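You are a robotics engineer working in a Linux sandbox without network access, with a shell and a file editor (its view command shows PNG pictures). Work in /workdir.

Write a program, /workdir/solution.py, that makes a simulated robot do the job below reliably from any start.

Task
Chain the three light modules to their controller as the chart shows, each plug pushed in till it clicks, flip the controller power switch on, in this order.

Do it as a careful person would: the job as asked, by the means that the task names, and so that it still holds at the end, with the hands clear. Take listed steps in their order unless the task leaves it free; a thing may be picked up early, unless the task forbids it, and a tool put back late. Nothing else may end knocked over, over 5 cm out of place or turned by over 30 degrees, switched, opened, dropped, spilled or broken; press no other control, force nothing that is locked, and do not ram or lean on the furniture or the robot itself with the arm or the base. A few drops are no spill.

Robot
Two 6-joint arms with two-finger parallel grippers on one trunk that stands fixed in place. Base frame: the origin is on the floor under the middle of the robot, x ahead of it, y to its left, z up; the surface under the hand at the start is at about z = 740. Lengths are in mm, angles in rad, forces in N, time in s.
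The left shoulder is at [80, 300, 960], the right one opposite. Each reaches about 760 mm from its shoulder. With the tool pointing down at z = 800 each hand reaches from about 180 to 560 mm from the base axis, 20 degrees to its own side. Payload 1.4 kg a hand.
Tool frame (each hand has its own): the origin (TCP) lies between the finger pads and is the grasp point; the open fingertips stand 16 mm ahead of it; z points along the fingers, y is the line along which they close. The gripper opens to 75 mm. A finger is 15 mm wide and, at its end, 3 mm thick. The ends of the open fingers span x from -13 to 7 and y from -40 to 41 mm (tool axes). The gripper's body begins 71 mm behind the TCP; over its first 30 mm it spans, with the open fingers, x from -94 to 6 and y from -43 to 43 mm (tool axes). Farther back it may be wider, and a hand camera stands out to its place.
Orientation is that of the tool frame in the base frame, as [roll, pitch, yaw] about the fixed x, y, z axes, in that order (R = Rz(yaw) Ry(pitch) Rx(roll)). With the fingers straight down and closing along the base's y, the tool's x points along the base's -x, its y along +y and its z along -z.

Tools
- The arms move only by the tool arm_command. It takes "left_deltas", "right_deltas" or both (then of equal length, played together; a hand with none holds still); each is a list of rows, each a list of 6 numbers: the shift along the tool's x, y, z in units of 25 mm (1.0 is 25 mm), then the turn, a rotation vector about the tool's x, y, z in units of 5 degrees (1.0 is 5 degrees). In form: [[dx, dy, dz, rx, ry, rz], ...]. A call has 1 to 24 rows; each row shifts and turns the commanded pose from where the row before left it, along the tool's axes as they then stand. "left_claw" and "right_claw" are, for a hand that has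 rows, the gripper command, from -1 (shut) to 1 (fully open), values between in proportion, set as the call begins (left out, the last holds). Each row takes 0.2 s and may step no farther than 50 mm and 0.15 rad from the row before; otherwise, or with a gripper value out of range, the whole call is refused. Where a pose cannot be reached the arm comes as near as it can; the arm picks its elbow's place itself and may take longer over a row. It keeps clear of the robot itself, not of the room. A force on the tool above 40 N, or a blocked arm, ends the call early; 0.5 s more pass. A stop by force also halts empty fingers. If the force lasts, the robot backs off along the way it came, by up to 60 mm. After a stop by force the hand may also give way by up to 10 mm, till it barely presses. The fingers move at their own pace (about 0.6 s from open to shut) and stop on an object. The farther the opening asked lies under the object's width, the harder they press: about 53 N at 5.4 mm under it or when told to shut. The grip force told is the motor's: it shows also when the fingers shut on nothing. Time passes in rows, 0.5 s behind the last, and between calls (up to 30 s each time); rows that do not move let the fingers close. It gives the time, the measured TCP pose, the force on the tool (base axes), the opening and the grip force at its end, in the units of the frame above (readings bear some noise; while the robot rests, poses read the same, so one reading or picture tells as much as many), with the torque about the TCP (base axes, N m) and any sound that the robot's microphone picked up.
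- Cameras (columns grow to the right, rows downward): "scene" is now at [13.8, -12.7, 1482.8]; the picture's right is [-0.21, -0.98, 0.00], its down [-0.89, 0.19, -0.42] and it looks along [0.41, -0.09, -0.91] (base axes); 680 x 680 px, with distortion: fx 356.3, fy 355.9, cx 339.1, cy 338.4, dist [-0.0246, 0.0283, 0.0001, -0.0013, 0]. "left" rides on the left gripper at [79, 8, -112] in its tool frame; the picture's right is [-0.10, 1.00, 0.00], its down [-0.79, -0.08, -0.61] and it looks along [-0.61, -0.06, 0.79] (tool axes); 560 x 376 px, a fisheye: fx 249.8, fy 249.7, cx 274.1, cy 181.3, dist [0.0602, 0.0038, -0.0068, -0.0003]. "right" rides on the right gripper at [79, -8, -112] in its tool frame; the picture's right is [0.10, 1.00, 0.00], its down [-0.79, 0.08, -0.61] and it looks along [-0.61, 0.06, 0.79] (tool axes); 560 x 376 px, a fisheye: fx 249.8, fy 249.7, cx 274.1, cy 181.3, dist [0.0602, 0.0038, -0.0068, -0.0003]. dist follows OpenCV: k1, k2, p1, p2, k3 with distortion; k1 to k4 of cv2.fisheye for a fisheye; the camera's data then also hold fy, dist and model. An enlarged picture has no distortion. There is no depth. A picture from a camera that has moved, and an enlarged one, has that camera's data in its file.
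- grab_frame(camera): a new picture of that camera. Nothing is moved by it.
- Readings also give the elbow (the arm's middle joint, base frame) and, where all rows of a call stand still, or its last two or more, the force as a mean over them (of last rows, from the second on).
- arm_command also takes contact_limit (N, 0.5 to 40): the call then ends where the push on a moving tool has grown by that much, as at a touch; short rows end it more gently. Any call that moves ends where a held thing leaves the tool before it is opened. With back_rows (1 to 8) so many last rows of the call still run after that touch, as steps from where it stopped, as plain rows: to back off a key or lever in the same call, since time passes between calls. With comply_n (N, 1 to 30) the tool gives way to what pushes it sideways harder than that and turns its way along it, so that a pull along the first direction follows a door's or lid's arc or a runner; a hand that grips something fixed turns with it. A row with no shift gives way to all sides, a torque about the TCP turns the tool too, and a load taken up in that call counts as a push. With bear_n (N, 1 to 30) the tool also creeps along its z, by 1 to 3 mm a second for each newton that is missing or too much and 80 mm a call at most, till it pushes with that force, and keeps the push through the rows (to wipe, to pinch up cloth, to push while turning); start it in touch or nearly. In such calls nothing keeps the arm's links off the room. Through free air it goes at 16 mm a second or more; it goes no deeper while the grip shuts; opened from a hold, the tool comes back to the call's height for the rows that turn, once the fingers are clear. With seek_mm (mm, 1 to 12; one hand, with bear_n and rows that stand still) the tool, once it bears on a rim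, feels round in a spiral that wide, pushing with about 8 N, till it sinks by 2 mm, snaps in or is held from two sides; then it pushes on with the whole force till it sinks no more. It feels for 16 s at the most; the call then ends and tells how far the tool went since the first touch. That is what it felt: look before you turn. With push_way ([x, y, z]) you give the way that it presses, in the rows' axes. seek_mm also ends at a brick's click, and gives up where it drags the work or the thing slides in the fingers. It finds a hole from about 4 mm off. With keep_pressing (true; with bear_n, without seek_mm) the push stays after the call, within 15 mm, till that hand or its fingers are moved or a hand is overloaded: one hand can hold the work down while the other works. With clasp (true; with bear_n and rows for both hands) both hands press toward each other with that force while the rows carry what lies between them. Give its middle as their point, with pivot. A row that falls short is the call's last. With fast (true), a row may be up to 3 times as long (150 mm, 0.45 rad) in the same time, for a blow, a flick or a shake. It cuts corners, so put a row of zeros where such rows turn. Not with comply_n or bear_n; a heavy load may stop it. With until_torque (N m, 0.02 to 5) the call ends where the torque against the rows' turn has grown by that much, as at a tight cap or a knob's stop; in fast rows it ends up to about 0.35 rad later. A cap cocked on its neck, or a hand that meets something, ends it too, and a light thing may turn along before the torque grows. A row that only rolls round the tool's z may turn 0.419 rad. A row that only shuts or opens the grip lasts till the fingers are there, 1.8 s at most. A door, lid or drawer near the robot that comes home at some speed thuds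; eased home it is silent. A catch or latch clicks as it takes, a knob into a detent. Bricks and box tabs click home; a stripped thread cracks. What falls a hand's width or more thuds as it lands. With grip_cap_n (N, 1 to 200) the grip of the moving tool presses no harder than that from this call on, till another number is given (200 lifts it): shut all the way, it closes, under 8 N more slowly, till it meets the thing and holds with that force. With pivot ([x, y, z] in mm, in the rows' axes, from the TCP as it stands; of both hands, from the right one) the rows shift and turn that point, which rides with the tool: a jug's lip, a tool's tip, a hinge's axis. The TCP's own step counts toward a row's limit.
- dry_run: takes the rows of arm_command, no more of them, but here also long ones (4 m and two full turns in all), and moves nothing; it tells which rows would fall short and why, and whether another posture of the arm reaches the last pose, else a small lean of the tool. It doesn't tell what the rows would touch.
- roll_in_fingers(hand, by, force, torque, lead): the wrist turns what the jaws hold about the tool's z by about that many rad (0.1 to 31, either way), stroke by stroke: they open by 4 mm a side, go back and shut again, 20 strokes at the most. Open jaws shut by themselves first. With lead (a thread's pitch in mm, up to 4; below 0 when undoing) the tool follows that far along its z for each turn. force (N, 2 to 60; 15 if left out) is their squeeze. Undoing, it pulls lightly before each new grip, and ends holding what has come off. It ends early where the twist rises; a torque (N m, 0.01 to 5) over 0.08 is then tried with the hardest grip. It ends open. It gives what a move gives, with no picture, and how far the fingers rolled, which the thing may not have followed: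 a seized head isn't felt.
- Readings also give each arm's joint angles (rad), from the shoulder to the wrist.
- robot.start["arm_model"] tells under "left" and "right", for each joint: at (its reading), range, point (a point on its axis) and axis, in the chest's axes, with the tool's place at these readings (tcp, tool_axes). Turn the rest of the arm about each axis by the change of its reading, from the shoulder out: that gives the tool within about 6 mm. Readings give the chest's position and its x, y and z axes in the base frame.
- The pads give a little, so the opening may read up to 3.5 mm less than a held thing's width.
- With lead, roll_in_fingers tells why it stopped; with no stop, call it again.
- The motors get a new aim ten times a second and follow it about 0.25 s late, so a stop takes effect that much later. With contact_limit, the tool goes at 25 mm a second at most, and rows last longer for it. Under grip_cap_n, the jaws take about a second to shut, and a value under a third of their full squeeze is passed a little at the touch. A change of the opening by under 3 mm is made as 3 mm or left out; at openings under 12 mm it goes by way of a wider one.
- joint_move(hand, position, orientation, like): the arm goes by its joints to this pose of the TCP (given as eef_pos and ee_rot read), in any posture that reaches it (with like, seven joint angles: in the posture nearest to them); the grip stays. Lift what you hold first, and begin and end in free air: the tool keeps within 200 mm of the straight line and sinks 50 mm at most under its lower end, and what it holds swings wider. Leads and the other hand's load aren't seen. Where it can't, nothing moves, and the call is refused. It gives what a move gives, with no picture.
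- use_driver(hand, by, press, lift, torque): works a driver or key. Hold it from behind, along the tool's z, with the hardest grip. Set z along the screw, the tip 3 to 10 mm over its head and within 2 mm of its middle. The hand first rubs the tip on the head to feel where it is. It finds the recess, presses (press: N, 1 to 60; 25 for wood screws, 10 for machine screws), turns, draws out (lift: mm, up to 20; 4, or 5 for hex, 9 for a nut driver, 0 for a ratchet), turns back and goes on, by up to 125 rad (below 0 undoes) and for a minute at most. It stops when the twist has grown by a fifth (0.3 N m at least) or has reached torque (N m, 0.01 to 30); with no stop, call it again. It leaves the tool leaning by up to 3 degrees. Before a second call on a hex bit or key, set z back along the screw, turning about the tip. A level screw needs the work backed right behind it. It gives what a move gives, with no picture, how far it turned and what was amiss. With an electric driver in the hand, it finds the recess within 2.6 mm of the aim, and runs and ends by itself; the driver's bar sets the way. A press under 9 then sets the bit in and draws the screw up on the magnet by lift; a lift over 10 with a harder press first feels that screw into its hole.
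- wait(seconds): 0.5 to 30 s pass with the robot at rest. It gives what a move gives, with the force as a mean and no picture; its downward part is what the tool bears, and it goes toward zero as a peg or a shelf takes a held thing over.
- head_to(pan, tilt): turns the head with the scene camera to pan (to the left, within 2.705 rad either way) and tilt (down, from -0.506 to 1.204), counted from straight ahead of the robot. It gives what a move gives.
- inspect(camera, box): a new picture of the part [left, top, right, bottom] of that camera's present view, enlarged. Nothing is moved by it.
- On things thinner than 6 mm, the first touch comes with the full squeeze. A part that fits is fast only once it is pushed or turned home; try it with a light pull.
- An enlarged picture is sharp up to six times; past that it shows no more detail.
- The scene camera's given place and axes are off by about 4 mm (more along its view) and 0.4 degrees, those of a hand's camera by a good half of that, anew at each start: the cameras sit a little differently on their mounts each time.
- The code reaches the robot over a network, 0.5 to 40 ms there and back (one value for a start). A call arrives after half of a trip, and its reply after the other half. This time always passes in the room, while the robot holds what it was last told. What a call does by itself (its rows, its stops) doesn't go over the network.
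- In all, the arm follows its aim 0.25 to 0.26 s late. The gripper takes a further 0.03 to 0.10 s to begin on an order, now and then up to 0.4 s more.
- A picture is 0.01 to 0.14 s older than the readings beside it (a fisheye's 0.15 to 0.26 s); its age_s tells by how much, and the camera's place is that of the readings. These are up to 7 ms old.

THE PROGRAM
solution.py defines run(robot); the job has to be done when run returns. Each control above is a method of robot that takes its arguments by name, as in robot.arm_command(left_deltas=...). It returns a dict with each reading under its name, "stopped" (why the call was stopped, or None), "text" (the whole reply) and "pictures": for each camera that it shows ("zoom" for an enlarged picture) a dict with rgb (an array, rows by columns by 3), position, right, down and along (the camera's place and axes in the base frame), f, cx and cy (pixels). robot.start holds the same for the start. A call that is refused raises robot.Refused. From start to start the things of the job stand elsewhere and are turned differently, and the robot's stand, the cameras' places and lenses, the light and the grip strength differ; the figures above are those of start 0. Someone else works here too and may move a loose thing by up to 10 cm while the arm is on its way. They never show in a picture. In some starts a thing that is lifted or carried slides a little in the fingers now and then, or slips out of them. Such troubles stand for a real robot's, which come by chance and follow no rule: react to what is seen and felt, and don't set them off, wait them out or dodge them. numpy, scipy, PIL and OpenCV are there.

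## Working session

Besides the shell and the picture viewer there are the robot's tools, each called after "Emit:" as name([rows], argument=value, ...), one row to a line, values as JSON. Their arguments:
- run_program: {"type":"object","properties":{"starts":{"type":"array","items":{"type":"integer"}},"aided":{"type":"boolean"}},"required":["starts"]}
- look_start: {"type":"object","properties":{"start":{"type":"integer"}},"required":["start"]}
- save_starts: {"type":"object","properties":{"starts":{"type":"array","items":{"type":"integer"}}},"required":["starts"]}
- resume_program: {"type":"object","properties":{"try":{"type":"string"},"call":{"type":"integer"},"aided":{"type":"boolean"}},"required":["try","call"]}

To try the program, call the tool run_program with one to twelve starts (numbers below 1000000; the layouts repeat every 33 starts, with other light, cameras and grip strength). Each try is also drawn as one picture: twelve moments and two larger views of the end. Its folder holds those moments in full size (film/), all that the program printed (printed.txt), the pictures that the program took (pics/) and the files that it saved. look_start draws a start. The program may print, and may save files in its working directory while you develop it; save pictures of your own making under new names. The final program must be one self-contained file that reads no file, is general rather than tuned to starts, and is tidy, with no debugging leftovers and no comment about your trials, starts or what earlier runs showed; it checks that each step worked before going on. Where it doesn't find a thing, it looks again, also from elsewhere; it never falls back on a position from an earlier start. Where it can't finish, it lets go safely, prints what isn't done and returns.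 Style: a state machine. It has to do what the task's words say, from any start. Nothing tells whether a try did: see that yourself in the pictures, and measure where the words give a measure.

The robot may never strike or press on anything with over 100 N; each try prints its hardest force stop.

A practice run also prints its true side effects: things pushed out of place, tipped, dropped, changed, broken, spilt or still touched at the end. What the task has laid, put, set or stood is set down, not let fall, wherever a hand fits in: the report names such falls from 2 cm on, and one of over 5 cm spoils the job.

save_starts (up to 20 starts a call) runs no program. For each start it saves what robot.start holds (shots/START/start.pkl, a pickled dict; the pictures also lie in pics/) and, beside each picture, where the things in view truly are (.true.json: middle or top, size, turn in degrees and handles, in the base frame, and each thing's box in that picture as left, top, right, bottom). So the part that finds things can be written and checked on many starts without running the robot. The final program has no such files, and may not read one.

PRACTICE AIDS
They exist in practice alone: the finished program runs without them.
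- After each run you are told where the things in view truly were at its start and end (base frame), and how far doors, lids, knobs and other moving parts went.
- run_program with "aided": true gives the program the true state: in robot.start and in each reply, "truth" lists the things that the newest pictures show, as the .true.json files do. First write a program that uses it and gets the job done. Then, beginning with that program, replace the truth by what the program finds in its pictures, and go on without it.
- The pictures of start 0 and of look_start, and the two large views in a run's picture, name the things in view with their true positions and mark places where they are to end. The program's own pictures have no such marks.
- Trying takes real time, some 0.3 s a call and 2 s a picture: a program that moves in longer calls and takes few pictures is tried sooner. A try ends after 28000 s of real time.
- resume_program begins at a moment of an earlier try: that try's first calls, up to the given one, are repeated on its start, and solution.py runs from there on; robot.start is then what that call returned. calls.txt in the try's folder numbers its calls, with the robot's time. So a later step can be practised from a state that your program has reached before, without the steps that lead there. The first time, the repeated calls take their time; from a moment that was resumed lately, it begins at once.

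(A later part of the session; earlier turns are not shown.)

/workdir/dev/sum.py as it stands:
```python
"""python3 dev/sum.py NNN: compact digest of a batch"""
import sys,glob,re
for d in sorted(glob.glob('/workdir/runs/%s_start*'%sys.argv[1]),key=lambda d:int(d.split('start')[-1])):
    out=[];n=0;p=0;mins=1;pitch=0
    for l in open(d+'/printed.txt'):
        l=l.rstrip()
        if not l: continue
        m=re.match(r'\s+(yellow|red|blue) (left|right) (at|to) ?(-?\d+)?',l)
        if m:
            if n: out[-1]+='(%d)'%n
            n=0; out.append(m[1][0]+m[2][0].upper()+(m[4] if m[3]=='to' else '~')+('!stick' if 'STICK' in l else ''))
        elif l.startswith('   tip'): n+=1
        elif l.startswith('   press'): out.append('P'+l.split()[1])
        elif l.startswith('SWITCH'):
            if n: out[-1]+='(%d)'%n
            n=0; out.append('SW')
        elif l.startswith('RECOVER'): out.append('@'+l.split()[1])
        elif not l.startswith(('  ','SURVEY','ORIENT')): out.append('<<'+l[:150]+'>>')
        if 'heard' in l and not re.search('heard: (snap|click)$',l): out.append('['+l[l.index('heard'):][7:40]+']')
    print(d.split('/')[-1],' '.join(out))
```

```bash
cd /workdir; python3 dev/sum.py 027
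```

```text
027_start2 rR~ bR~ rR~ rR-515(6) rR-405(7) bL~ <<pinch: the fingers missed the cord>> @159 bL~ <<pinch: the fingers missed the cord>> @179 yR~ bL~ <<pinch: the fingers missed the cord>> @219 bL~ <<pinch: the fingers missed the cord>> @240 bL~ <<pinch: the fingers missed the cord>> @261 bL~ <<pinch: the fingers missed the cord>> @282 <<Not done: 2 of the yellow lead's plugs.>> <<Not done: 2 of the blue lead's plugs.>> <<Not done: the controller is not switched on.>>
027_start4 bR~ rR~ rR-515(6) rR-405(6) yR~ yR-115(7) yL0(6) bR~ bR-315(6) bR-205(6) SW P10
027_start50 rR~ yR~ yL-115(6) yL0(6) bR~ bR-205(6) bR-315(6) rR~ <<pinch: the fingers missed the cord>> @228 rR~ <<pinch: the fingers missed the cord>> @247 rR~ rR-405(7) rR-515(8) SW P10
027_start54 rR~ yR~ yR-115(6) yL0(8) bR~ bR~ bR-315 <<pick: the plug does not lie latch up>> @183 bR~ bR-315(6) bR-205(6) rR~ rR-515(6) rR-405(6) SW P10
027_start64 bR~ rR~ rR~ rR-515(8) rR-405(6) yR~ bR~ bR-205(10) bR-315(6) yR~ yL0 <<align: the plug did not find its socket>> @355(13) yR-115(9) yL0(13) SW P10
027_start65 rR~ bR~ yR~ yR-115(6) yL0(12) bR~ bR-205(6) bR-315(8) rR~ rR-515(7) rR-405(9) SW P10 P18
```

```bash
cd /workdir; wc -l src/*.py; cat mk
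```

```text
  231 src/a_geom.py
  291 src/b_parts.py
  175 src/c_arm.py
  281 src/d_plan.py
  321 src/e_job.py
 1299 total
#!/bin/bash
# ./mk = debug build; ./mk final; ./mk exp FILE; ./mk resume RUN CALL [FILE]
cd /workdir
if [ "$1" = final ]; then cat src/*.py | grep -v '#DBG$' > /tmp/s.py; python3 dev/tidy.py /tmp/s.py > solution.py
else cat src/*.py dev/tail.py > solution.py
  if [ "$1" = exp ]; then cat $2 >> solution.py; fi
  if [ "$1" = resume ]; then f=$(ls -t runs/$2/st_$(printf %03d $3)_*.pkl | head -1); echo $f; echo "RESUME = ($3, '$(base64 -w0 $f)')" >> solution.py; [ -n "$4" ] && cat $4 >> solution.py; fi
fi
python3 -c "import ast;ast.parse(open('solution.py').read())" && wc -l solution.py
```

```bash
cd /workdir; cat src/a_geom.py src/b_parts.py
```

```text
"""Chains three light modules to their controller with three patch leads, then switches the controller on.

Lengths are in mm, angles in rad (degrees where a name says so), forces in N. Poses are 4 x 4 matrices.
Plug frame: origin in the middle of the body, x toward the tip, z toward the latch.
Rail frame: origin in the mouth of the LINE socket, x into the sockets, z up.
"""
import copy
import enum
import itertools
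import math
import re

import cv2
import numpy as np
from scipy import ndimage, sparse
from scipy.sparse.csgraph import dijkstra
from scipy.spatial.distance import cdist
from scipy.spatial.transform import Rotation


# ---------------------------------------------------------------- geometry

def rotation(vector):
    return Rotation.from_rotvec(vector).as_matrix()


def rotvec(matrix):
    return Rotation.from_matrix(matrix[:3, :3]).as_rotvec()


def frame(axes, origin=(0, 0, 0)):
    pose = np.eye(4)
    pose[:3, :3], pose[:3, 3] = axes, origin
    return pose


def shift(x=0.0, y=0.0, z=0.0):
    return frame(np.eye(3), (x, y, z))


def turn(axis, degrees):
    i, j = {"x": (1, 2), "y": (2, 0), "z": (0, 1)}[axis]
    pose, c, s = np.eye(4), math.cos(math.radians(degrees)), math.sin(math.radians(degrees))
    pose[i, i], pose[i, j], pose[j, i], pose[j, j] = c, -s, s, c
    return pose


def inverse(pose):
    return frame(pose[:3, :3].T, -pose[:3, :3].T @ pose[:3, 3])


def apply(pose, points):
    return np.asarray(points, float) @ pose[:3, :3].T + pose[:3, 3]


def nudged(pose, twist, centre):
    """The pose turned about the centre by twist[:3] and shifted by twist[3:]."""
    axes = rotation(twist[:3])
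    return frame(axes, centre - axes @ centre + twist[3:]) @ pose


def between(a, b, part):
    return frame(a[:3, :3] @ rotation(part * rotvec(inverse(a) @ b)), a[:3, 3] + part * (b[:3, 3] - a[:3, 3]))


def norm(vectors):
    return np.linalg.norm(vectors, axis=-1)


def unit(vectors):
    return vectors / np.maximum(norm(vectors), 1e-9)[..., None]


def bearing(vector):
    return np.degrees(np.arctan2(vector[1], vector[0]))


def wrap(degrees):
    return (degrees + 180) % 360 - 180


def cuboid(xs, ys, zs):
    return np.array(list(itertools.product(xs, ys, zs)), float)


def tool(heading, lean):
    """Tool axes with the fingers down, leaning toward the heading (both in degrees) and closing across it."""
    return turn("z", heading) @ turn("y", 180 - lean)


class Setback(Exception):
    """A step did not work out; the bench has to be looked at anew."""


# ---------------------------------------------------------------- pictures

class Picture:
    def __init__(self, data):
        self.data = data
        self.rgb = data["rgb"]
        self.place = np.array(data["position"], float)
        self.axes = np.array([data["right"], data["down"], data["along"]], float)
        self.focal = np.array([data["f"], data.get("fy", data["f"])], float)
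        self.centre = np.array([data["cx"], data["cy"]], float)
        self.size = np.array(self.rgb.shape[1::-1])

    def moved(self, motion):
        right, down, along = self.axes @ motion[:3, :3].T
        return Picture(dict(self.data, position=apply(motion, self.place), right=right, down=down, along=along))

    def project(self, points):
        seen = (np.asarray(points, float) - self.place) @ self.axes.T
        flat, k = seen[..., :2] / np.maximum(seen[..., 2:], 1e-3), self.data.get("dist")
        radius = norm(flat)[..., None] + 1e-9
        if self.data.get("model") == "fisheye":
            angle = np.arctan(radius)
            flat = flat / radius * angle * np.polyval([*k[3::-1], 1], angle ** 2)
        elif k is not None:
            flat = flat * np.polyval([k[1], k[0], 1], radius ** 2)
        return flat * self.focal + self.centre

    def ray(self, pixels):
        """Viewing directions of pixels of an enlarged picture."""
        flat = (np.asarray(pixels, float) - self.centre) / self.focal
        return unit(np.concatenate([flat, np.ones_like(flat[..., :1])], -1) @ self.axes)

    def on_plane(self, pixels, plane):
        """Where the pixels' rays meet the xy plane of a frame."""
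        rays, up = self.ray(pixels), plane[:3, 2]
        return self.place + rays * (((plane[:3, 3] - self.place) @ up) / (rays @ up))[..., None]

    def scale(self, point):
        """Pixels to a millimetre at a point."""
        return self.focal[0] / norm(point - self.place)

    def holds(self, pixels, margin=0):
        return ((pixels >= margin) & (pixels <= self.size - 1 - margin)).all(-1)

    def share(self, mask, points):
        """The share of the points that fall on the mask."""
        return ndimage.map_coordinates(mask.astype(np.float32), self.project(points).T[::-1], order=0).mean()

    def covered(self, solids):
        """The pixels that convex solids, each given by its points, cover."""
        mask = np.zeros(self.rgb.shape[:2], np.uint8)
        for solid in solids:
            cv2.fillConvexPoly(mask, cv2.convexHull(np.clip(self.project(solid), -2e4, 2e4).round().astype(np.int32)), 1)
        return mask

    def box(self, points):
        """The square part of this view that holds the points."""
        pixels = self.project(points)
        half = min(np.ptp(pixels, axis=0).max() / 2, self.size.min() / 2 - 1)
        middle = np.clip((pixels.max(0) + pixels.min(0)) / 2, half, self.size - 1 - half)
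        return [int(round(v)) for v in np.r_[middle - half, middle + half]]

    def box_round(self, point, half):
        return self.box(point + half * np.array([[1, 0], [-1, 0], [0, 1], [0, -1]]) @ self.axes[:2])


def colour_mask(rgb, colour):
    r, g, b = np.moveaxis(cv2.GaussianBlur(rgb.astype(np.float32), (0, 0), 0.7), -1, 0)
    if colour == "yellow":
        return (np.minimum(r, g) - b > 0.35 * g + 8) & (g > 0.62 * r) & (g < 1.2 * r)
    if colour == "red":
        return r - np.maximum(g, b) > 0.38 * r + 8
    return (b - r > 0.38 * b + 8) & (b > 1.1 * g)


def colour_strength(rgb, colour):
    weights = {"yellow": (0.5, 0.5, -1), "red": (1, -0.5, -0.5), "blue": (-0.5, -0.5, 1), "grey": (1 / 3,) * 3}
    return cv2.GaussianBlur(rgb.astype(np.float32) @ np.float32(weights[colour]), (0, 0), 0.7)


def blobs(mask, least, most=np.inf):
    """Middles (column, row) of the mask's patches of a fitting area, the largest first."""
    _, _, stats, middles = cv2.connectedComponentsWithStats(mask.astype(np.uint8))
    areas = stats[1:, cv2.CC_STAT_AREA]
    return [middles[1 + i] for i in np.argsort(-areas) if least <= areas[i] <= most]


def disc(diameter):
    return cv2.getStructuringElement(cv2.MORPH_ELLIPSE, (diameter, diameter))


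def rising_edges(image, pixels, normals, reach, floor):
    """The steepest rise of the image along each normal, and whether there is one."""
    step = max(0.25, reach / 24)
    offsets = np.arange(-reach - 1, reach + 1.01, step)
    lines = pixels[:, None] + normals[:, None] * offsets[:, None]
    values = ndimage.map_coordinates(image, [lines[..., 1], lines[..., 0]], order=1, mode="nearest")
    slopes = ndimage.gaussian_filter1d(values, max(0.5, step) / step, axis=1, order=1, mode="nearest") / step
    best = np.clip((slopes * (1 - 0.3 * (offsets / (reach + 1)) ** 2)).argmax(1), 1, len(offsets) - 2)
    before, peak, after = (slopes[np.arange(len(best)), best + i] for i in (-1, 0, 1))
    offset = offsets[best] + step * np.clip((before - after) / 2 / np.minimum(before - 2 * peak + after, -1e-9), -1, 1)
    found = pixels + normals * offset[:, None]
    inside = ((found > 2) & (found < np.array(image.shape[::-1]) - 3)).all(1)
    return found, (peak > floor) & (abs(offset) < reach) & inside


def fit_edges(views, guess, centre, spread, reaches, twist=None):
    """Fits a model's edges to pictures, seeking them within each of the reaches in turn. Each view is
    (picture, image, edges), where edges(picture, pose) gives model points and the directions in which
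    the image rises there. Gives the pose and the share of the points that fit."""
    twist = np.zeros(6) if twist is None else twist
    prior = np.diag(1 / np.repeat(spread, 3) ** 2)
    for reach in reaches:
        pose, matches, total = nudged(guess, twist, centre), [], 0
        for picture, image, edges in views:
            points, normals = edges(picture, pose)
            span = max(2, reach * picture.scale(centre))
            found, ok = rising_edges(image, picture.project(apply(pose, points)), normals, span, 4)
            matches.append((picture, points[ok], found[ok], normals[ok], 0.4 * span))
            total += len(points)
        for _ in range(6):
            pose, matrix, vector, fitting = nudged(guess, twist, centre), prior.copy(), -prior @ twist, 0
            for picture, points, found, normals, scatter in matches:
                world = apply(pose, points)
                pixels = picture.project(world)
                slope = np.stack([((picture.project(world + e) - pixels) * normals).sum(1) * 100
                                  for e in np.eye(3) / 100], 1)
                jacobian = np.c_[np.cross(world - centre - twist[3:], slope), slope]
                miss = ((found - pixels) * normals).sum(1)
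                weight = 1 / (1 + (miss / scatter) ** 2) ** 2 / scatter ** 2
                matrix += jacobian.T @ (jacobian * weight[:, None])
                vector += jacobian.T @ (weight * miss)
                fitting += (abs(miss) < scatter).sum()
            twist = twist + np.linalg.solve(matrix, vector)
    return nudged(guess, twist, centre), fitting / max(total, 1)


# ---------------------------------------------------------------- the plugs

def rounded_box(half, radius):
    arc = np.linspace(0, np.pi / 2, 4)
    octant = [[np.cos(u) * np.cos(v), np.sin(u) * np.cos(v), np.sin(v)] for v in arc[:-1] for u in arc] + [[0, 0, 1]]
    return ((np.array(half) - radius + radius * np.array(octant)) * cuboid(*[(-1, 1)] * 3)[:, None]).reshape(-1, 3)


def cone(*rings):
    angles = np.arange(24) * np.pi / 12
    return np.array([[x, radius * np.cos(a), radius * np.sin(a)] for x, radius in rings for a in angles])


BODY = rounded_box((14, 8, 7), 1.95)
BOOT = cone((-14, 5.12), (-24.1, 3.13))
LATCH = cuboid((0, 12.9), (-2.85, 2.85), (5, 7.64))
CORD_END = cone((-24.1, 2.5), (-45, 4.5))
TIP = 27.0              # from the middle of the body to the end of the metal tip
HOME_DEPTH = 12.9       # how far the tip is in its socket after the click
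CORD_RADIUS = 2.3
COLOURS = ("yellow", "blue", "red")


def hull(pixels):
    return cv2.convexHull(pixels.astype(np.float32), returnPoints=False).ravel()


def sides(polygon):
    """The sides of a convex polygon and their outward normals."""
    side = np.roll(polygon, -1, 0) - polygon
    normals = unit(side[:, ::-1] * [1, -1])
    return side, normals * np.sign(((polygon - polygon.mean(0)) * normals).sum(1))[:, None]


class Shape:
    """A thing of one colour made of convex solids, the largest first. Hiding solids only cover its outline,
    and plain(points) tells which points of it can be trusted."""

    def __init__(self, solids, hiding=(), plain=None):
        self.solids, self.hiding, self.plain = list(solids), list(hiding), plain

    def outline(self, picture, pose):
        """Points on the outline, with inward normals."""
        parts = []
        for solid in self.solids + self.hiding:
            pixels = picture.project(apply(pose, solid))
            order = hull(pixels)
            parts.append((solid[order], pixels[order], *sides(pixels[order])))
        points, normals = [], []
        for k, (solid, polygon, side, outward) in enumerate(parts[:len(self.solids)]):
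            length = np.r_[0, np.cumsum(norm(side))]
            along = np.arange(1.5, length[-1], 3)
            i = np.searchsorted(length, along) - 1
            part = ((along - length[i]) / norm(side)[i])[:, None]
            pixels, spots = polygon[i] + part * side[i], solid[i] * (1 - part) + np.roll(solid, -1, 0)[i] * part
            keep = self.plain(spots) if self.plain else np.ones(len(i), bool)
            for _, other, _, other_outward in parts[:k] + parts[k + 1:]:
                keep &= ((pixels[:, None] - other) * other_outward).sum(2).max(1) > 1
            points.append(spots[keep])
            normals.append(-outward[i][keep])
        return np.vstack(points), np.vstack(normals)

    def centred(self, picture, colour, guess, reach):
        """The guess shifted across the view, by up to reach, onto the best fitting coloured patch."""
        pixels = picture.project(apply(guess, self.solids[0]))
        corner = np.floor(pixels.min(0) - 0.12 * np.ptp(pixels, axis=0))
        template = np.full(np.ceil(1.24 * np.ptp(pixels, axis=0)).astype(int)[::-1] + 1, -0.5, np.float32)
        cv2.fillConvexPoly(template, np.round(pixels[hull(pixels)] - corner).astype(np.int32), 1)
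        middle, pad = guess[:3, 3], max(template.shape)
        score = cv2.matchTemplate(np.pad(colour_mask(picture.rgb, colour).astype(np.float32), pad), template, cv2.TM_CCORR)
        moves = np.moveaxis(np.indices(score.shape)[::-1], 0, -1) - pad - corner
        way = norm(moves) / (reach * picture.scale(middle))
        score = np.where(way > 1, -1, score * (1 - 0.2 * way))
        move = moves[np.unravel_index(score.argmax(), score.shape)]
        return frame(guess[:3, :3], picture.place + norm(middle - picture.place) * picture.ray(picture.project(middle) + move))

    def fit(self, picture, colour, guess, reach, spread=(0.1, 10), turns=()):
        """The thing's pose and the share of its outline that fits. A guess that fits badly is also tried turned."""
        view, fits = (picture, colour_strength(picture.rgb, colour), self.outline), []
        for turned in [guess] + [guess @ other for other in turns]:
            start = self.centred(picture, colour, turned, reach)
            fits.append(fit_edges([view], start, start[:3, 3], spread, (1.8, 1.2, 0.7, 0.4, 0.25, 0.25)))
            if fits[-1][1] > 0.85:
                break
        return max(fits, key=lambda fit: fit[1])


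PLUG = Shape([BODY, BOOT, LATCH], [CORD_END])
HELD_PLUG = Shape([BODY, BOOT, LATCH], [CORD_END], lambda points: (abs(points[:, 1]) < 6.3) | (points[:, 2] < -3))
ROLLS = (0, 180, 90, -90)
ROCKER = Shape([rounded_box((17, 10, 2.5), 1.9)])


# ---------------------------------------------------------------- the rail

LINKS = ((0, -115), (-205, -315), (-405, -515))     # y of the sockets LINE - A IN, A OUT - B IN, B OUT - C IN
LAST_SOCKET = -605
LABELS = (-160, -360, -560)                         # y of the yellow labels A, B and C
LABEL_Z = 5.9
BENCH_Z = -36.0
BENCH_EDGE = -226.0
BENCH_HEIGHT = 740.0
LAMP = np.array([0, -55.5, -1])                     # the controller's lamp, from the rocker
SWITCH = shift(49, 60, 43.2) @ turn("y", 7)         # the rocker when it is off

# Rectangles on the faces as (right, left, bottom, top), from the middle of their socket or label.
MOUTH, SURROUND, LABEL = (-6.5, 6.5, -4.5, 4.5), (-10.6, 10.6, -8.7, 8.7), (-13.07, 13.07, -9.25, 21.05)
WORD_LINE = ((13.2, 15, 17.5, 26.8), (4.8, 6.6, 17.5, 26.8), (1.2, 2.8, 17.5, 26.8), (-5.1, -3.5, 17.5, 26.8),
             (-9, -7.2, 17.5, 26.8))
WORD_IN = ((4.5, 7, 17.8, 28.5), (0.5, 2.8, 17.8, 28.5), (-6.35, -4.2, 17.8, 28.5))
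WORD_OUT = ((1.2, 3.6, 20, 28.1), (-5.3, -2.9, 20, 28.1), (-2.4, 0.7, 17.9, 19.85), (-11.7, -9.3, 17.9, 28.1))


def rail_model():
    """Points on the edges of the sockets, labels and letters, and the direction in which it gets brighter there."""
    outs, ins = [y for y, _ in LINKS[1:]] + [LAST_SOCKET], [y for _, y in LINKS]
    dark = [(y, MOUTH) for y in [0] + ins + outs] + [(0, stroke) for stroke in WORD_LINE]
    light = [*itertools.product(ins, WORD_IN + (SURROUND,)), *itertools.product(outs, WORD_OUT + (SURROUND,)),
             *itertools.product(LABELS, [LABEL])]
    rows = []
    for outward, rectangles in ((1, dark), (-1, light)):
        for y, (right, left, bottom, top) in rectangles:
            ys, zs = (np.linspace(a + 0.6, b - 0.6, int((b - a) / 1.7) + 2) for a, b in ((right, left), (bottom, top)))
            rows += [[0, y + edge, z, 0, side * outward, 0] for edge, side in ((right, -1), (left, 1)) for z in zs]
            rows += [[0, y + a, edge, 0, 0, side * outward] for edge, side in ((bottom, -1), (top, 1)) for a in ys]
    return np.hsplit(np.array(rows, float), 2)


RAIL_POINTS, RAIL_RISES = rail_model()


def rail_view(picture, hiding):
    """A picture of the rail, made ready for fit_edges. The hiding solids stand before the rail."""
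    hidden = cv2.dilate(picture.covered(hiding), disc(7))

    def edges(_, pose):
        pixels = picture.project(apply(pose, RAIL_POINTS))
        seen = picture.holds(pixels, 4)
        seen[seen] = hidden[tuple(pixels[seen].round().astype(int).T[::-1])] == 0
        points, rises, pixels = RAIL_POINTS[seen], RAIL_RISES[seen], pixels[seen]
        along = picture.project(apply(pose, points + np.cross(rises, [0.5, 0, 0]))) - pixels
        across = picture.project(apply(pose, points + rises / 2)) - pixels
        normals = unit(along[:, ::-1] * [1, -1])
        return points, normals * np.sign((across * normals).sum(1))[:, None]

    return picture, colour_strength(picture.rgb, "grey"), edges


def search_rail(view, guess, centre, reach):
    """Twists about the centre, across the view by up to reach, that lay the rail's edges on the picture; the best first."""
    picture, grey, edges = view
    span = int(reach * picture.scale(centre))
    slopes = np.stack([np.pad(cv2.Sobel(cv2.GaussianBlur(grey, (0, 0), 2), -1, *order) / 8, span + 1)
                       for order in ((1, 0), (0, 1))], -1)
    sight, trials = unit(centre - picture.place), []
    for roll, farther in itertools.product(np.radians(np.arange(-6, 6.1, 1.5)), (-12, -6, 0, 6, 12)):
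        twist = np.r_[sight * roll, sight * farther]
        pose = nudged(guess, twist, centre)
        points, normals = edges(picture, pose)
        score = np.zeros((span + 1, span + 1))
        for (u, v), normal in zip(picture.project(apply(pose, points[::2])).round().astype(int) + 1, normals[::2]):
            score += np.clip(slopes[v:v + 2 * span + 1:2, u:u + 2 * span + 1:2] @ normal, -4, 4)
        move, point = 2 * np.array(np.unravel_index(score.argmax(), score.shape))[::-1] - span, centre + twist[3:]
        twist[3:] = picture.place + norm(point - picture.place) * picture.ray(picture.project(point) + move) - centre
        trials.append((score.max(), twist))
    return [twist for _, twist in sorted(trials, key=lambda trial: -trial[0])]


def fit_rail(pictures, guess, centre, spread, reach=0, hiding=()):
    """The rail's pose and the share of its edges that fit. Where the guess fits badly, it is sought within reach."""
    views, reaches = [rail_view(picture, hiding) for picture in pictures], (3, 2, 1.5, 1, 0.6, 0.4, 0.3)
    fits = [fit_edges(views, guess, centre, spread, reaches)]
    if reach and fits[0][1] < 0.7:
        fits += [fit_edges(views, guess, centre, spread, reaches, twist) for twist in search_rail(views[0], guess, centre, reach)[:4]]
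    return max(fits, key=lambda fit: fit[1])


# ---------------------------------------------------------------- the bench from above

class TopView:
    """Pictures drawn onto the xy plane of a frame, one pixel a millimetre: rows run along x, columns along y."""

    def __init__(self, pictures, plane, xs, ys):
        self.plane, self.corner = plane, np.array([xs[0], ys[0]], float)
        grid = np.stack(np.meshgrid(np.arange(*xs), np.arange(*ys), [0], indexing="ij"), -1)[:, :, 0]
        self.rgb = np.zeros(grid.shape, np.uint8)
        for picture in pictures:
            pixels = picture.project(apply(plane, grid)).astype(np.float32)
            seen = picture.holds(pixels)
            self.rgb[seen] = cv2.remap(picture.rgb, pixels, None, cv2.INTER_LINEAR)[seen]

    def blobs(self, mask, least, most=np.inf):
        return [middle[::-1] + self.corner for middle in blobs(mask, least, most)]

    def sample(self, image, points):
        cells = np.moveaxis(np.asarray(points)[..., :2] - self.corner, -1, 0)
        return ndimage.map_coordinates(image.astype(np.float32), cells, order=1, mode="nearest")


def find_rail(pictures):
    """The rail's pose from its three labels, or None."""
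    height = BENCH_HEIGHT - BENCH_Z
    view = TopView(pictures, shift(z=height + LABEL_Z), (300, 750), (-750, 550))
    yellow = cv2.morphologyEx(colour_mask(view.rgb, "yellow").astype(np.uint8), cv2.MORPH_CLOSE, disc(11))
    trials = []
    for a, b, c in itertools.permutations(view.blobs(cv2.morphologyEx(yellow, cv2.MORPH_OPEN, disc(9)), 200, 1100), 3):
        heading = bearing(a - c) - 90
        if abs(norm(a - c) - (LABELS[0] - LABELS[2])) < 20 and norm(a + c - 2 * b) < 16 and abs(heading) < 30:
            middle = np.r_[(a + b + c) / 3, height]
            trials.append(fit_rail(pictures, shift(*middle) @ turn("z", heading) @ shift(y=-LABELS[1]), middle, (0.002, 2)))
    rail, share = max(trials, key=lambda trial: trial[1], default=(None, 0))
    return rail if share > 0.35 else None


class Lead:
    """A lead as a top view shows it. Its plugs on the bench are (x, y, heading in degrees), from left to right."""

    def __init__(self, view, colour):
        self.view, self.colour = view, colour
        patches, _ = ndimage.label(colour_mask(view.rgb, colour), np.ones((3, 3)))
        self.mask = (patches > 0) & (np.bincount(patches.ravel())[patches] > 40)
        self.points = np.argwhere(self.mask)[::5] + view.corner
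        bodies = cv2.morphologyEx(self.mask.astype(np.uint8), cv2.MORPH_OPEN, disc(11))
        middles = [middle for middle in view.blobs(bodies, 150) if BENCH_EDGE < middle[0] < -15][:2]
        self.plugs = [np.r_[middle, self.heading(middle)] for middle in sorted(middles, key=lambda middle: -middle[1])]

    def heading(self, middle):
        angles = np.radians(np.arange(0, 360, 2))
        rays = middle - np.c_[np.cos(angles), np.sin(angles)][:, None] * np.arange(10, 36)[:, None]
        cover = ndimage.gaussian_filter1d(self.view.sample(self.mask, rays).mean(1), 2, mode="wrap")
        return wrap(np.degrees(angles[cover.argmax()]))

    def cord(self, start, end=None):
        """The cord's line, a point each millimetre, to the end or as far as it lies on the bench. It bridges short gaps."""
        cost = 1 + 60 * (1 - cv2.GaussianBlur(self.mask.astype(np.float32), (0, 0), 1.5)) ** 4
        index = np.arange(cost.size).reshape(cost.shape)
        pairs = [(index[:-1], index[1:], 1), (index[:, :-1], index[:, 1:], 1),
                 (index[:-1, :-1], index[1:, 1:], 2 ** 0.5), (index[:-1, 1:], index[1:, :-1], 2 ** 0.5)]
        a, b, length = (np.concatenate([np.broadcast_to(pair[i], pair[0].shape).ravel() for pair in pairs]) for i in range(3))
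        graph = sparse.csr_matrix((length * (cost.flat[a] + cost.flat[b]) / 2, (a, b)), (cost.size, cost.size))
        points, cells = np.argwhere(self.mask) + self.view.corner, index[self.mask]
        first = cells[norm(points - start[:2]).argmin()]
        far, previous = dijkstra(graph, directed=False, indices=first, return_predecessors=True)
        merit = np.where((points[:, 0] > BENCH_EDGE) & (far[cells] < 900), far[cells], 0) if end is None else -norm(points - end[:2])
        path = [cells[merit.argmax()]]
        while path[-1] != first:
            path.append(previous[path[-1]])
        line = ndimage.gaussian_filter1d(np.c_[np.unravel_index(path[::-1], cost.shape)] + self.view.corner, 3, axis=0, mode="nearest")
        along = np.r_[0, np.cumsum(norm(np.diff(line, axis=0)))]
        return np.stack([np.interp(np.arange(along[-1] + 1), along, line[:, i]) for i in range(2)], 1)

    def shows(self, points):
        return self.view.sample(self.mask, points) > 0.5


def read_chart(picture):
    """The leads' colours from the controller outward, as the thin arcs on the white chart show them, or None."""
    paleness = cv2.medianBlur(picture.rgb.min(2), 31)
    thin = np.array([cv2.morphologyEx(colour_strength(picture.rgb, colour), cv2.MORPH_TOPHAT, disc(11)) for colour in COLOURS])
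    drawn = (paleness > 0.75 * paleness.max()) & (thin.max(0) > 35)
    arcs = [blobs(drawn & (thin.argmax(0) == i), 120) for i in range(len(COLOURS))]
    if not all(arcs):
        return None
    order = np.argsort([found[0][0] for found in arcs])
    a, b, c = (arcs[i][0] for i in order)
    return [COLOURS[i] for i in order] if norm(a + c - 2 * b) < 0.2 * norm(c - a) else None


def sits_in(pictures, colour, socket):
    """Whether a plug of that colour stands out of a socket."""
    body = apply(socket, cuboid(np.arange(-26, -10, 2), (-4, 0, 4), [5]))
    return any(picture.share(colour_mask(picture.rgb, colour), body) > 0.6 for picture in pictures)


def lamp_is_lit(picture):
    """Whether a bright green patch shows on the pale housing."""
    red, green, _ = np.moveaxis(cv2.GaussianBlur(picture.rgb.astype(np.float32), (0, 0), 2), -1, 0)
    return bool(blobs((green - red > np.median(green - red) + 18) & (green > np.median(green)), 0.003 * green.size))


def find_cord(picture, colour, line, plane, reach):
    """The shift in the plane, by up to reach, that lays the line best on the cord, and the share that then lies on it."""
    low, high = np.floor(line.min(0)) - reach - 5, np.ceil(line.max(0)) + reach + 5
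    view = TopView([picture], plane, *zip(low, high))
    mask = colour_mask(view.rgb, colour)
    moves = cuboid(*[np.arange(-reach, reach + 1)] * 2, [0])[:, :2]
    score = view.sample(cv2.GaussianBlur(mask.astype(np.float32), (0, 0), 2), line + moves[:, None]).mean(1)
    move = moves[(score * (1 - 0.15 * (norm(moves) / reach) ** 2)).argmax()]
    return move, view.sample(mask, line + move).mean()
```

```bash
cd /workdir; cat src/c_arm.py; cat dev/tail.py
```

```text
# ---------------------------------------------------------------- the arms

STIFFNESS = np.array([80, 80, 80, 10, 10, 10]) * 1000.0     # of the joints, N mm / rad
FLEX = np.array([1.1, 1.1, 1.1, 1, 1, 1])                   # the long links bend as well
PARK = np.array([-1.1, 0.2, 1.85, 1.1, 1.57, 0.0])          # joint angles that leave the bench in plain view
JOINT_MARGIN = 0.08
ELBOW_LEAST = 0.52
FULL_OPENING = 75.0
FINGER = ((-6, 3.5, 16), (-30, 10, -9), (-73, 32, -42))     # sections of a finger: front edge, thickness, z


class Kinematics:
    def __init__(self, model, chest):
        self.used = [i for i, axis in enumerate(model["axis"]) if np.any(axis)]
        self.rest = np.array(model["at"], float)[self.used]
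        self.points = apply(chest, np.array(model["point"])[self.used])
        self.axes = unit(np.array(model["axis"], float)[self.used]) @ chest[:3, :3].T
        self.low, self.high = np.array(model["range"], float)[self.used].T
        self.low[2] = ELBOW_LEAST
        self.tool = chest @ frame(Rotation.from_matrix(np.transpose(model["tool_axes"])).as_matrix(), model["tcp"])
        wrist = self.points[5] + self.axes[5] * ((self.points[4] - self.points[5]) @ self.axes[5])
        self.wrist = apply(inverse(self.tool), wrist)
        self.shoulder = self.points[1] - self.points[0]
        self.links = norm(np.diff([*self.points[1:4], wrist], axis=0))
        self.rest_angles = self.angles(self.tool)
        self.senses = np.sign(self.angles(self.forward(self.rest + 0.1)[0]) - self.rest_angles)

    def forward(self, joints):
        """The tool's pose and its Jacobian (shift, then turn)."""
        pose, axes, points = np.eye(4), [], []
        for point, axis, turned in zip(self.points, self.axes, rotation(self.axes * (joints - self.rest)[:, None])):
            axes.append(pose[:3, :3] @ axis)
            points.append(apply(pose, point))
            pose = pose @ frame(turned, point - turned @ point)
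        pose = pose @ self.tool
        return pose, np.c_[np.cross(axes, pose[:3, 3] - points), axes].T

    def inverse(self, goal, joints):
        for _ in range(30):
            pose, jacobian = self.forward(joints)
            miss = np.r_[goal[:3, 3] - pose[:3, 3], rotvec(goal[:3, :3] @ pose[:3, :3].T)]
            if norm(miss[:3]) < 1e-2 and norm(miss[3:]) < 1e-4:
                return joints
            step = np.linalg.lstsq(jacobian, miss, rcond=None)[0]
            joints = joints + step * min(1, 0.5 / abs(step).max())
        return None

    def angles(self, goal):
        """The arm's angles for a pose in closed form, with the elbow up, each from a zero of its own."""
        upper, fore, hand = self.links
        x, y, z = goal[:3, :3] @ self.wrist + goal[:3, 3] - self.points[0]
        base = math.atan2(y, x)
        c, s = math.cos(base), math.sin(base)
        axes = np.array([[c, s, 0], [-s, c, 0], [0, 0, 1]]) @ goal[:3, :3]
        pitch = math.atan2(axes[0, 2], axes[2, 2]) % (2 * math.pi)
        out = math.hypot(x, y) - self.shoulder[0] - hand * math.sin(pitch)
        up = z - self.shoulder[2] - hand * math.cos(pitch)
        elbow = math.acos(max(-1, min(1, (out ** 2 + up ** 2 - upper ** 2 - fore ** 2) / (2 * upper * fore))))
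        lift = math.atan2(out, up) - math.atan2(fore * math.sin(elbow), upper + fore * math.cos(elbow))
        return np.array([base, lift, elbow, pitch - lift - elbow, math.asin(axes[1, 2]), math.atan2(axes[1, 0], axes[1, 1])])

    def posture(self, goal):
        return self.rest + self.senses * (self.angles(goal) - self.rest_angles)

    def within(self, joints, margin):
        return ((joints > self.low + margin) & (joints < self.high - margin)).all()

    def reaches(self, poses):
        """Whether the joints keep clear of their limits at all the poses."""
        return all(self.within(self.posture(pose), JOINT_MARGIN) for pose in poses)


class Hand:
    def __init__(self, robot, side):
        self.robot, self.side, self.reply = robot, side, robot.start
        chest = frame(Rotation.from_matrix(np.transpose(robot.start["chest axes"])).as_matrix(), robot.start["chest position"])
        self.arm = Kinematics(robot.start["arm_model"][side], chest)
        self.aim, self.lag = self.pose, np.eye(4)
        self.camera = Picture(robot.start["pictures"][side]).moved(inverse(self.pose))
        self.parked = False
        self.clicks = 0

    def reading(self, name):
        return self.reply[f"{self.side}_{name}"]

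    @property
    def pose(self):
        return frame(Rotation.from_euler("xyz", self.reading("ee_rot")).as_matrix(), self.reading("eef_pos"))

    @property
    def joints(self):
        return np.array(self.reading("joint angles"), float)[self.arm.used]

    def fingers(self):
        """The fingers as convex solids in the tool frame."""
        half = self.reading("opening") / 2
        sections = [cuboid((front, 6.5), (half - 0.3, half + thick), [z]) for front, thick, z in FINGER]
        finger = [np.vstack(pair) for pair in zip(sections, sections[1:])]
        return finger + [solid * [1, -1, 1] for solid in finger]

    def follow(self, poses, opening=None):
        """Sends the aim through the poses, one a row. Gives False if the arm was stopped or fell short."""
        self.parked = False
        claw = {} if opening is None else {f"{self.side}_claw": 2 * opening / FULL_OPENING - 1}
        for first in range(0, len(poses), 24):
            rows = []
            for pose in poses[first:first + 24]:
                step, self.aim = inverse(self.aim) @ pose, pose
                rows.append(np.r_[step[:3, 3] / 25, np.degrees(rotvec(step)) / 5].tolist())
            self.reply = self.robot.arm_command(**{f"{self.side}_deltas": rows}, **claw)
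            self.clicks += bool(re.search("heard.*(snap|click)", self.reply["text"]))
            if self.reply["stopped"] or "out of reach" in self.reply["text"]:
                self.aim = self.pose
                return False
        return True

    @staticmethod
    def rows(path, step, least=1):
        """Poses along path(0..1), no farther apart than the step and a row's largest turn."""
        count = least
        while True:
            poses = [path(part) for part in np.linspace(0, 1, count + 1)]
            steps = [inverse(a) @ b for a, b in zip(poses, poses[1:])]
            excess = max(max(norm(s[:3, 3]) / step, norm(rotvec(s)) / 0.14) for s in steps)
            if excess <= 1:
                return poses[1:]
            count = int(np.ceil(count * excess))

    def line(self, *goals, step=30):
        poses = [self.aim]
        for goal in goals:
            start = poses[-1]
            poses += self.rows(lambda part: between(start, goal, part), step)
        return self.follow(poses[1:] + poses[-1:])

    def swing(self, joints, step=45, opening=None):
        """Goes by the joints to a posture."""
        self.lag = np.eye(4)
        start = self.arm.inverse(self.aim, self.joints)
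        start = self.joints if start is None else start
        path = lambda part: self.arm.forward(start + (joints - start) * (1 - np.cos(np.pi * part)) / 2)[0]
        return self.follow(self.rows(path, step), opening)

    def approach(self, goal, way, run=20):
        """Comes to a pose along a way. Friction leaves the joints behind by about as much at each such
        approach, so the aim is set off by what the last one lacked."""
        aim = goal @ self.lag
        arrived = self.line(*[shift(*-back * way) @ aim for back in np.linspace(run, 0, 5)], step=12)
        self.lag = inverse(self.pose) @ self.aim
        return arrived

    def set_opening(self, opening):
        self.follow([self.aim] * 3, opening)

    def press(self, pose, point, way, force):
        """From a pose, presses at a point along a way, with a force that rises and falls again. The soft joints
        are led ahead by what that force bends them, so that the tool keeps its attitude."""
        offset = self.pose @ inverse(self.arm.forward(self.joints)[0])
        joints = self.arm.inverse(inverse(offset) @ pose, self.joints)
        lead = self.arm.forward(joints)[1].T @ np.r_[way, np.cross(point - pose[:3, 3], way)] * force * FLEX / STIFFNESS
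        lead *= next((part for part in np.arange(1, 0, -0.05) if self.arm.within(joints + part * lead, 0)), 0)
        path = lambda part: offset @ self.arm.forward(joints + part * lead)[0]
        rise = self.rows(path, 45, least=5)
        return self.follow(self.rows(lambda part: between(self.aim, pose, part), 45) + rise + rise[-1:] * 3 + rise[-2::-1] + [pose])

    def look(self, point, half):
        return self.inspect(self.camera.moved(self.pose).box_round(point, half))

    def look_at(self, points):
        return self.inspect(self.camera.moved(self.pose).box(points))

    def inspect(self, box):
        return Picture(self.robot.inspect(camera=self.side, box=box)["pictures"]["zoom"])




TOPS = []
import pickle, zlib, io, base64
class Counter:
    def __init__(s, r): s.r, s.calls, s.start, s.Refused = r, 0, r.start, r.Refused
    def __getattr__(s, n):
        def f(**k):
            s.calls += 1
            return getattr(s.r, n)(**k)
        return f
def flat(o, memo):
    """objects -> plain data"""
    if isinstance(o, Counter): return ('@robot',)
    if isinstance(o, np.ndarray) and o.dtype == np.uint8 and o.size > 9999: return ('@img', o.shape)
    if isinstance(o, State): return ('@state', o.name)
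    if isinstance(o, itertools.cycle): return ('@cycle',)
    if type(o).__name__ in globals() and hasattr(o, '__dict__'):
        if id(o) in memo: return ('@ref', id(o))
        memo[id(o)] = 1
        return ('@obj', id(o), type(o).__name__, flat(o.__dict__, memo))
    if isinstance(o, dict): return ('@dict', [(flat(k, memo), flat(v, memo)) for k, v in o.items() if k != 'truth'])
    if isinstance(o, list): return [flat(v, memo) for v in o]
    if isinstance(o, tuple): return ('@tuple', [flat(v, memo) for v in o])
    return o
def unflat(o, memo):
    if isinstance(o, list): return [unflat(v, memo) for v in o]
    if not isinstance(o, tuple): return o
    k = o[0]
    if k == '@robot': return memo['robot']
    if k == '@img': return np.zeros(o[1], np.uint8)
    if k == '@state': return State[o[1]]
    if k == '@cycle': return itertools.cycle(VIEWPOINTS)
    if k == '@ref': return memo[o[1]]
    if k == '@dict': return {unflat(a, memo): unflat(b, memo) for a, b in o[1]}
    if k == '@tuple': return tuple(unflat(o[1], memo))
    memo[o[1]] = x = object.__new__(globals()[o[2]]); x.__dict__.update(unflat(o[3], memo)); return x
def dump(job, state):
    if state.name in 'SURVEY SWITCH RECOVER ORIENT': print(state.name, job.robot.calls)
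    open('st_%03d_%s.pkl' % (job.robot.calls, state.name), 'wb').write(zlib.compress(pickle.dumps(flat([job, state], {}))))
RESUME = None
def experiment(job): job.work()
def run(robot):
    robot = Counter(robot)
    try:
        if RESUME:
            robot.calls = RESUME[0]
            job, state = unflat(pickle.loads(zlib.decompress(base64.b64decode(RESUME[1]))), {'robot': robot}); job.resumed = state
        else: job = Job(robot)
        experiment(job)
    except Exception:
        import traceback; print('CRASH', traceback.format_exc())
    print(' ' * 3000)
```

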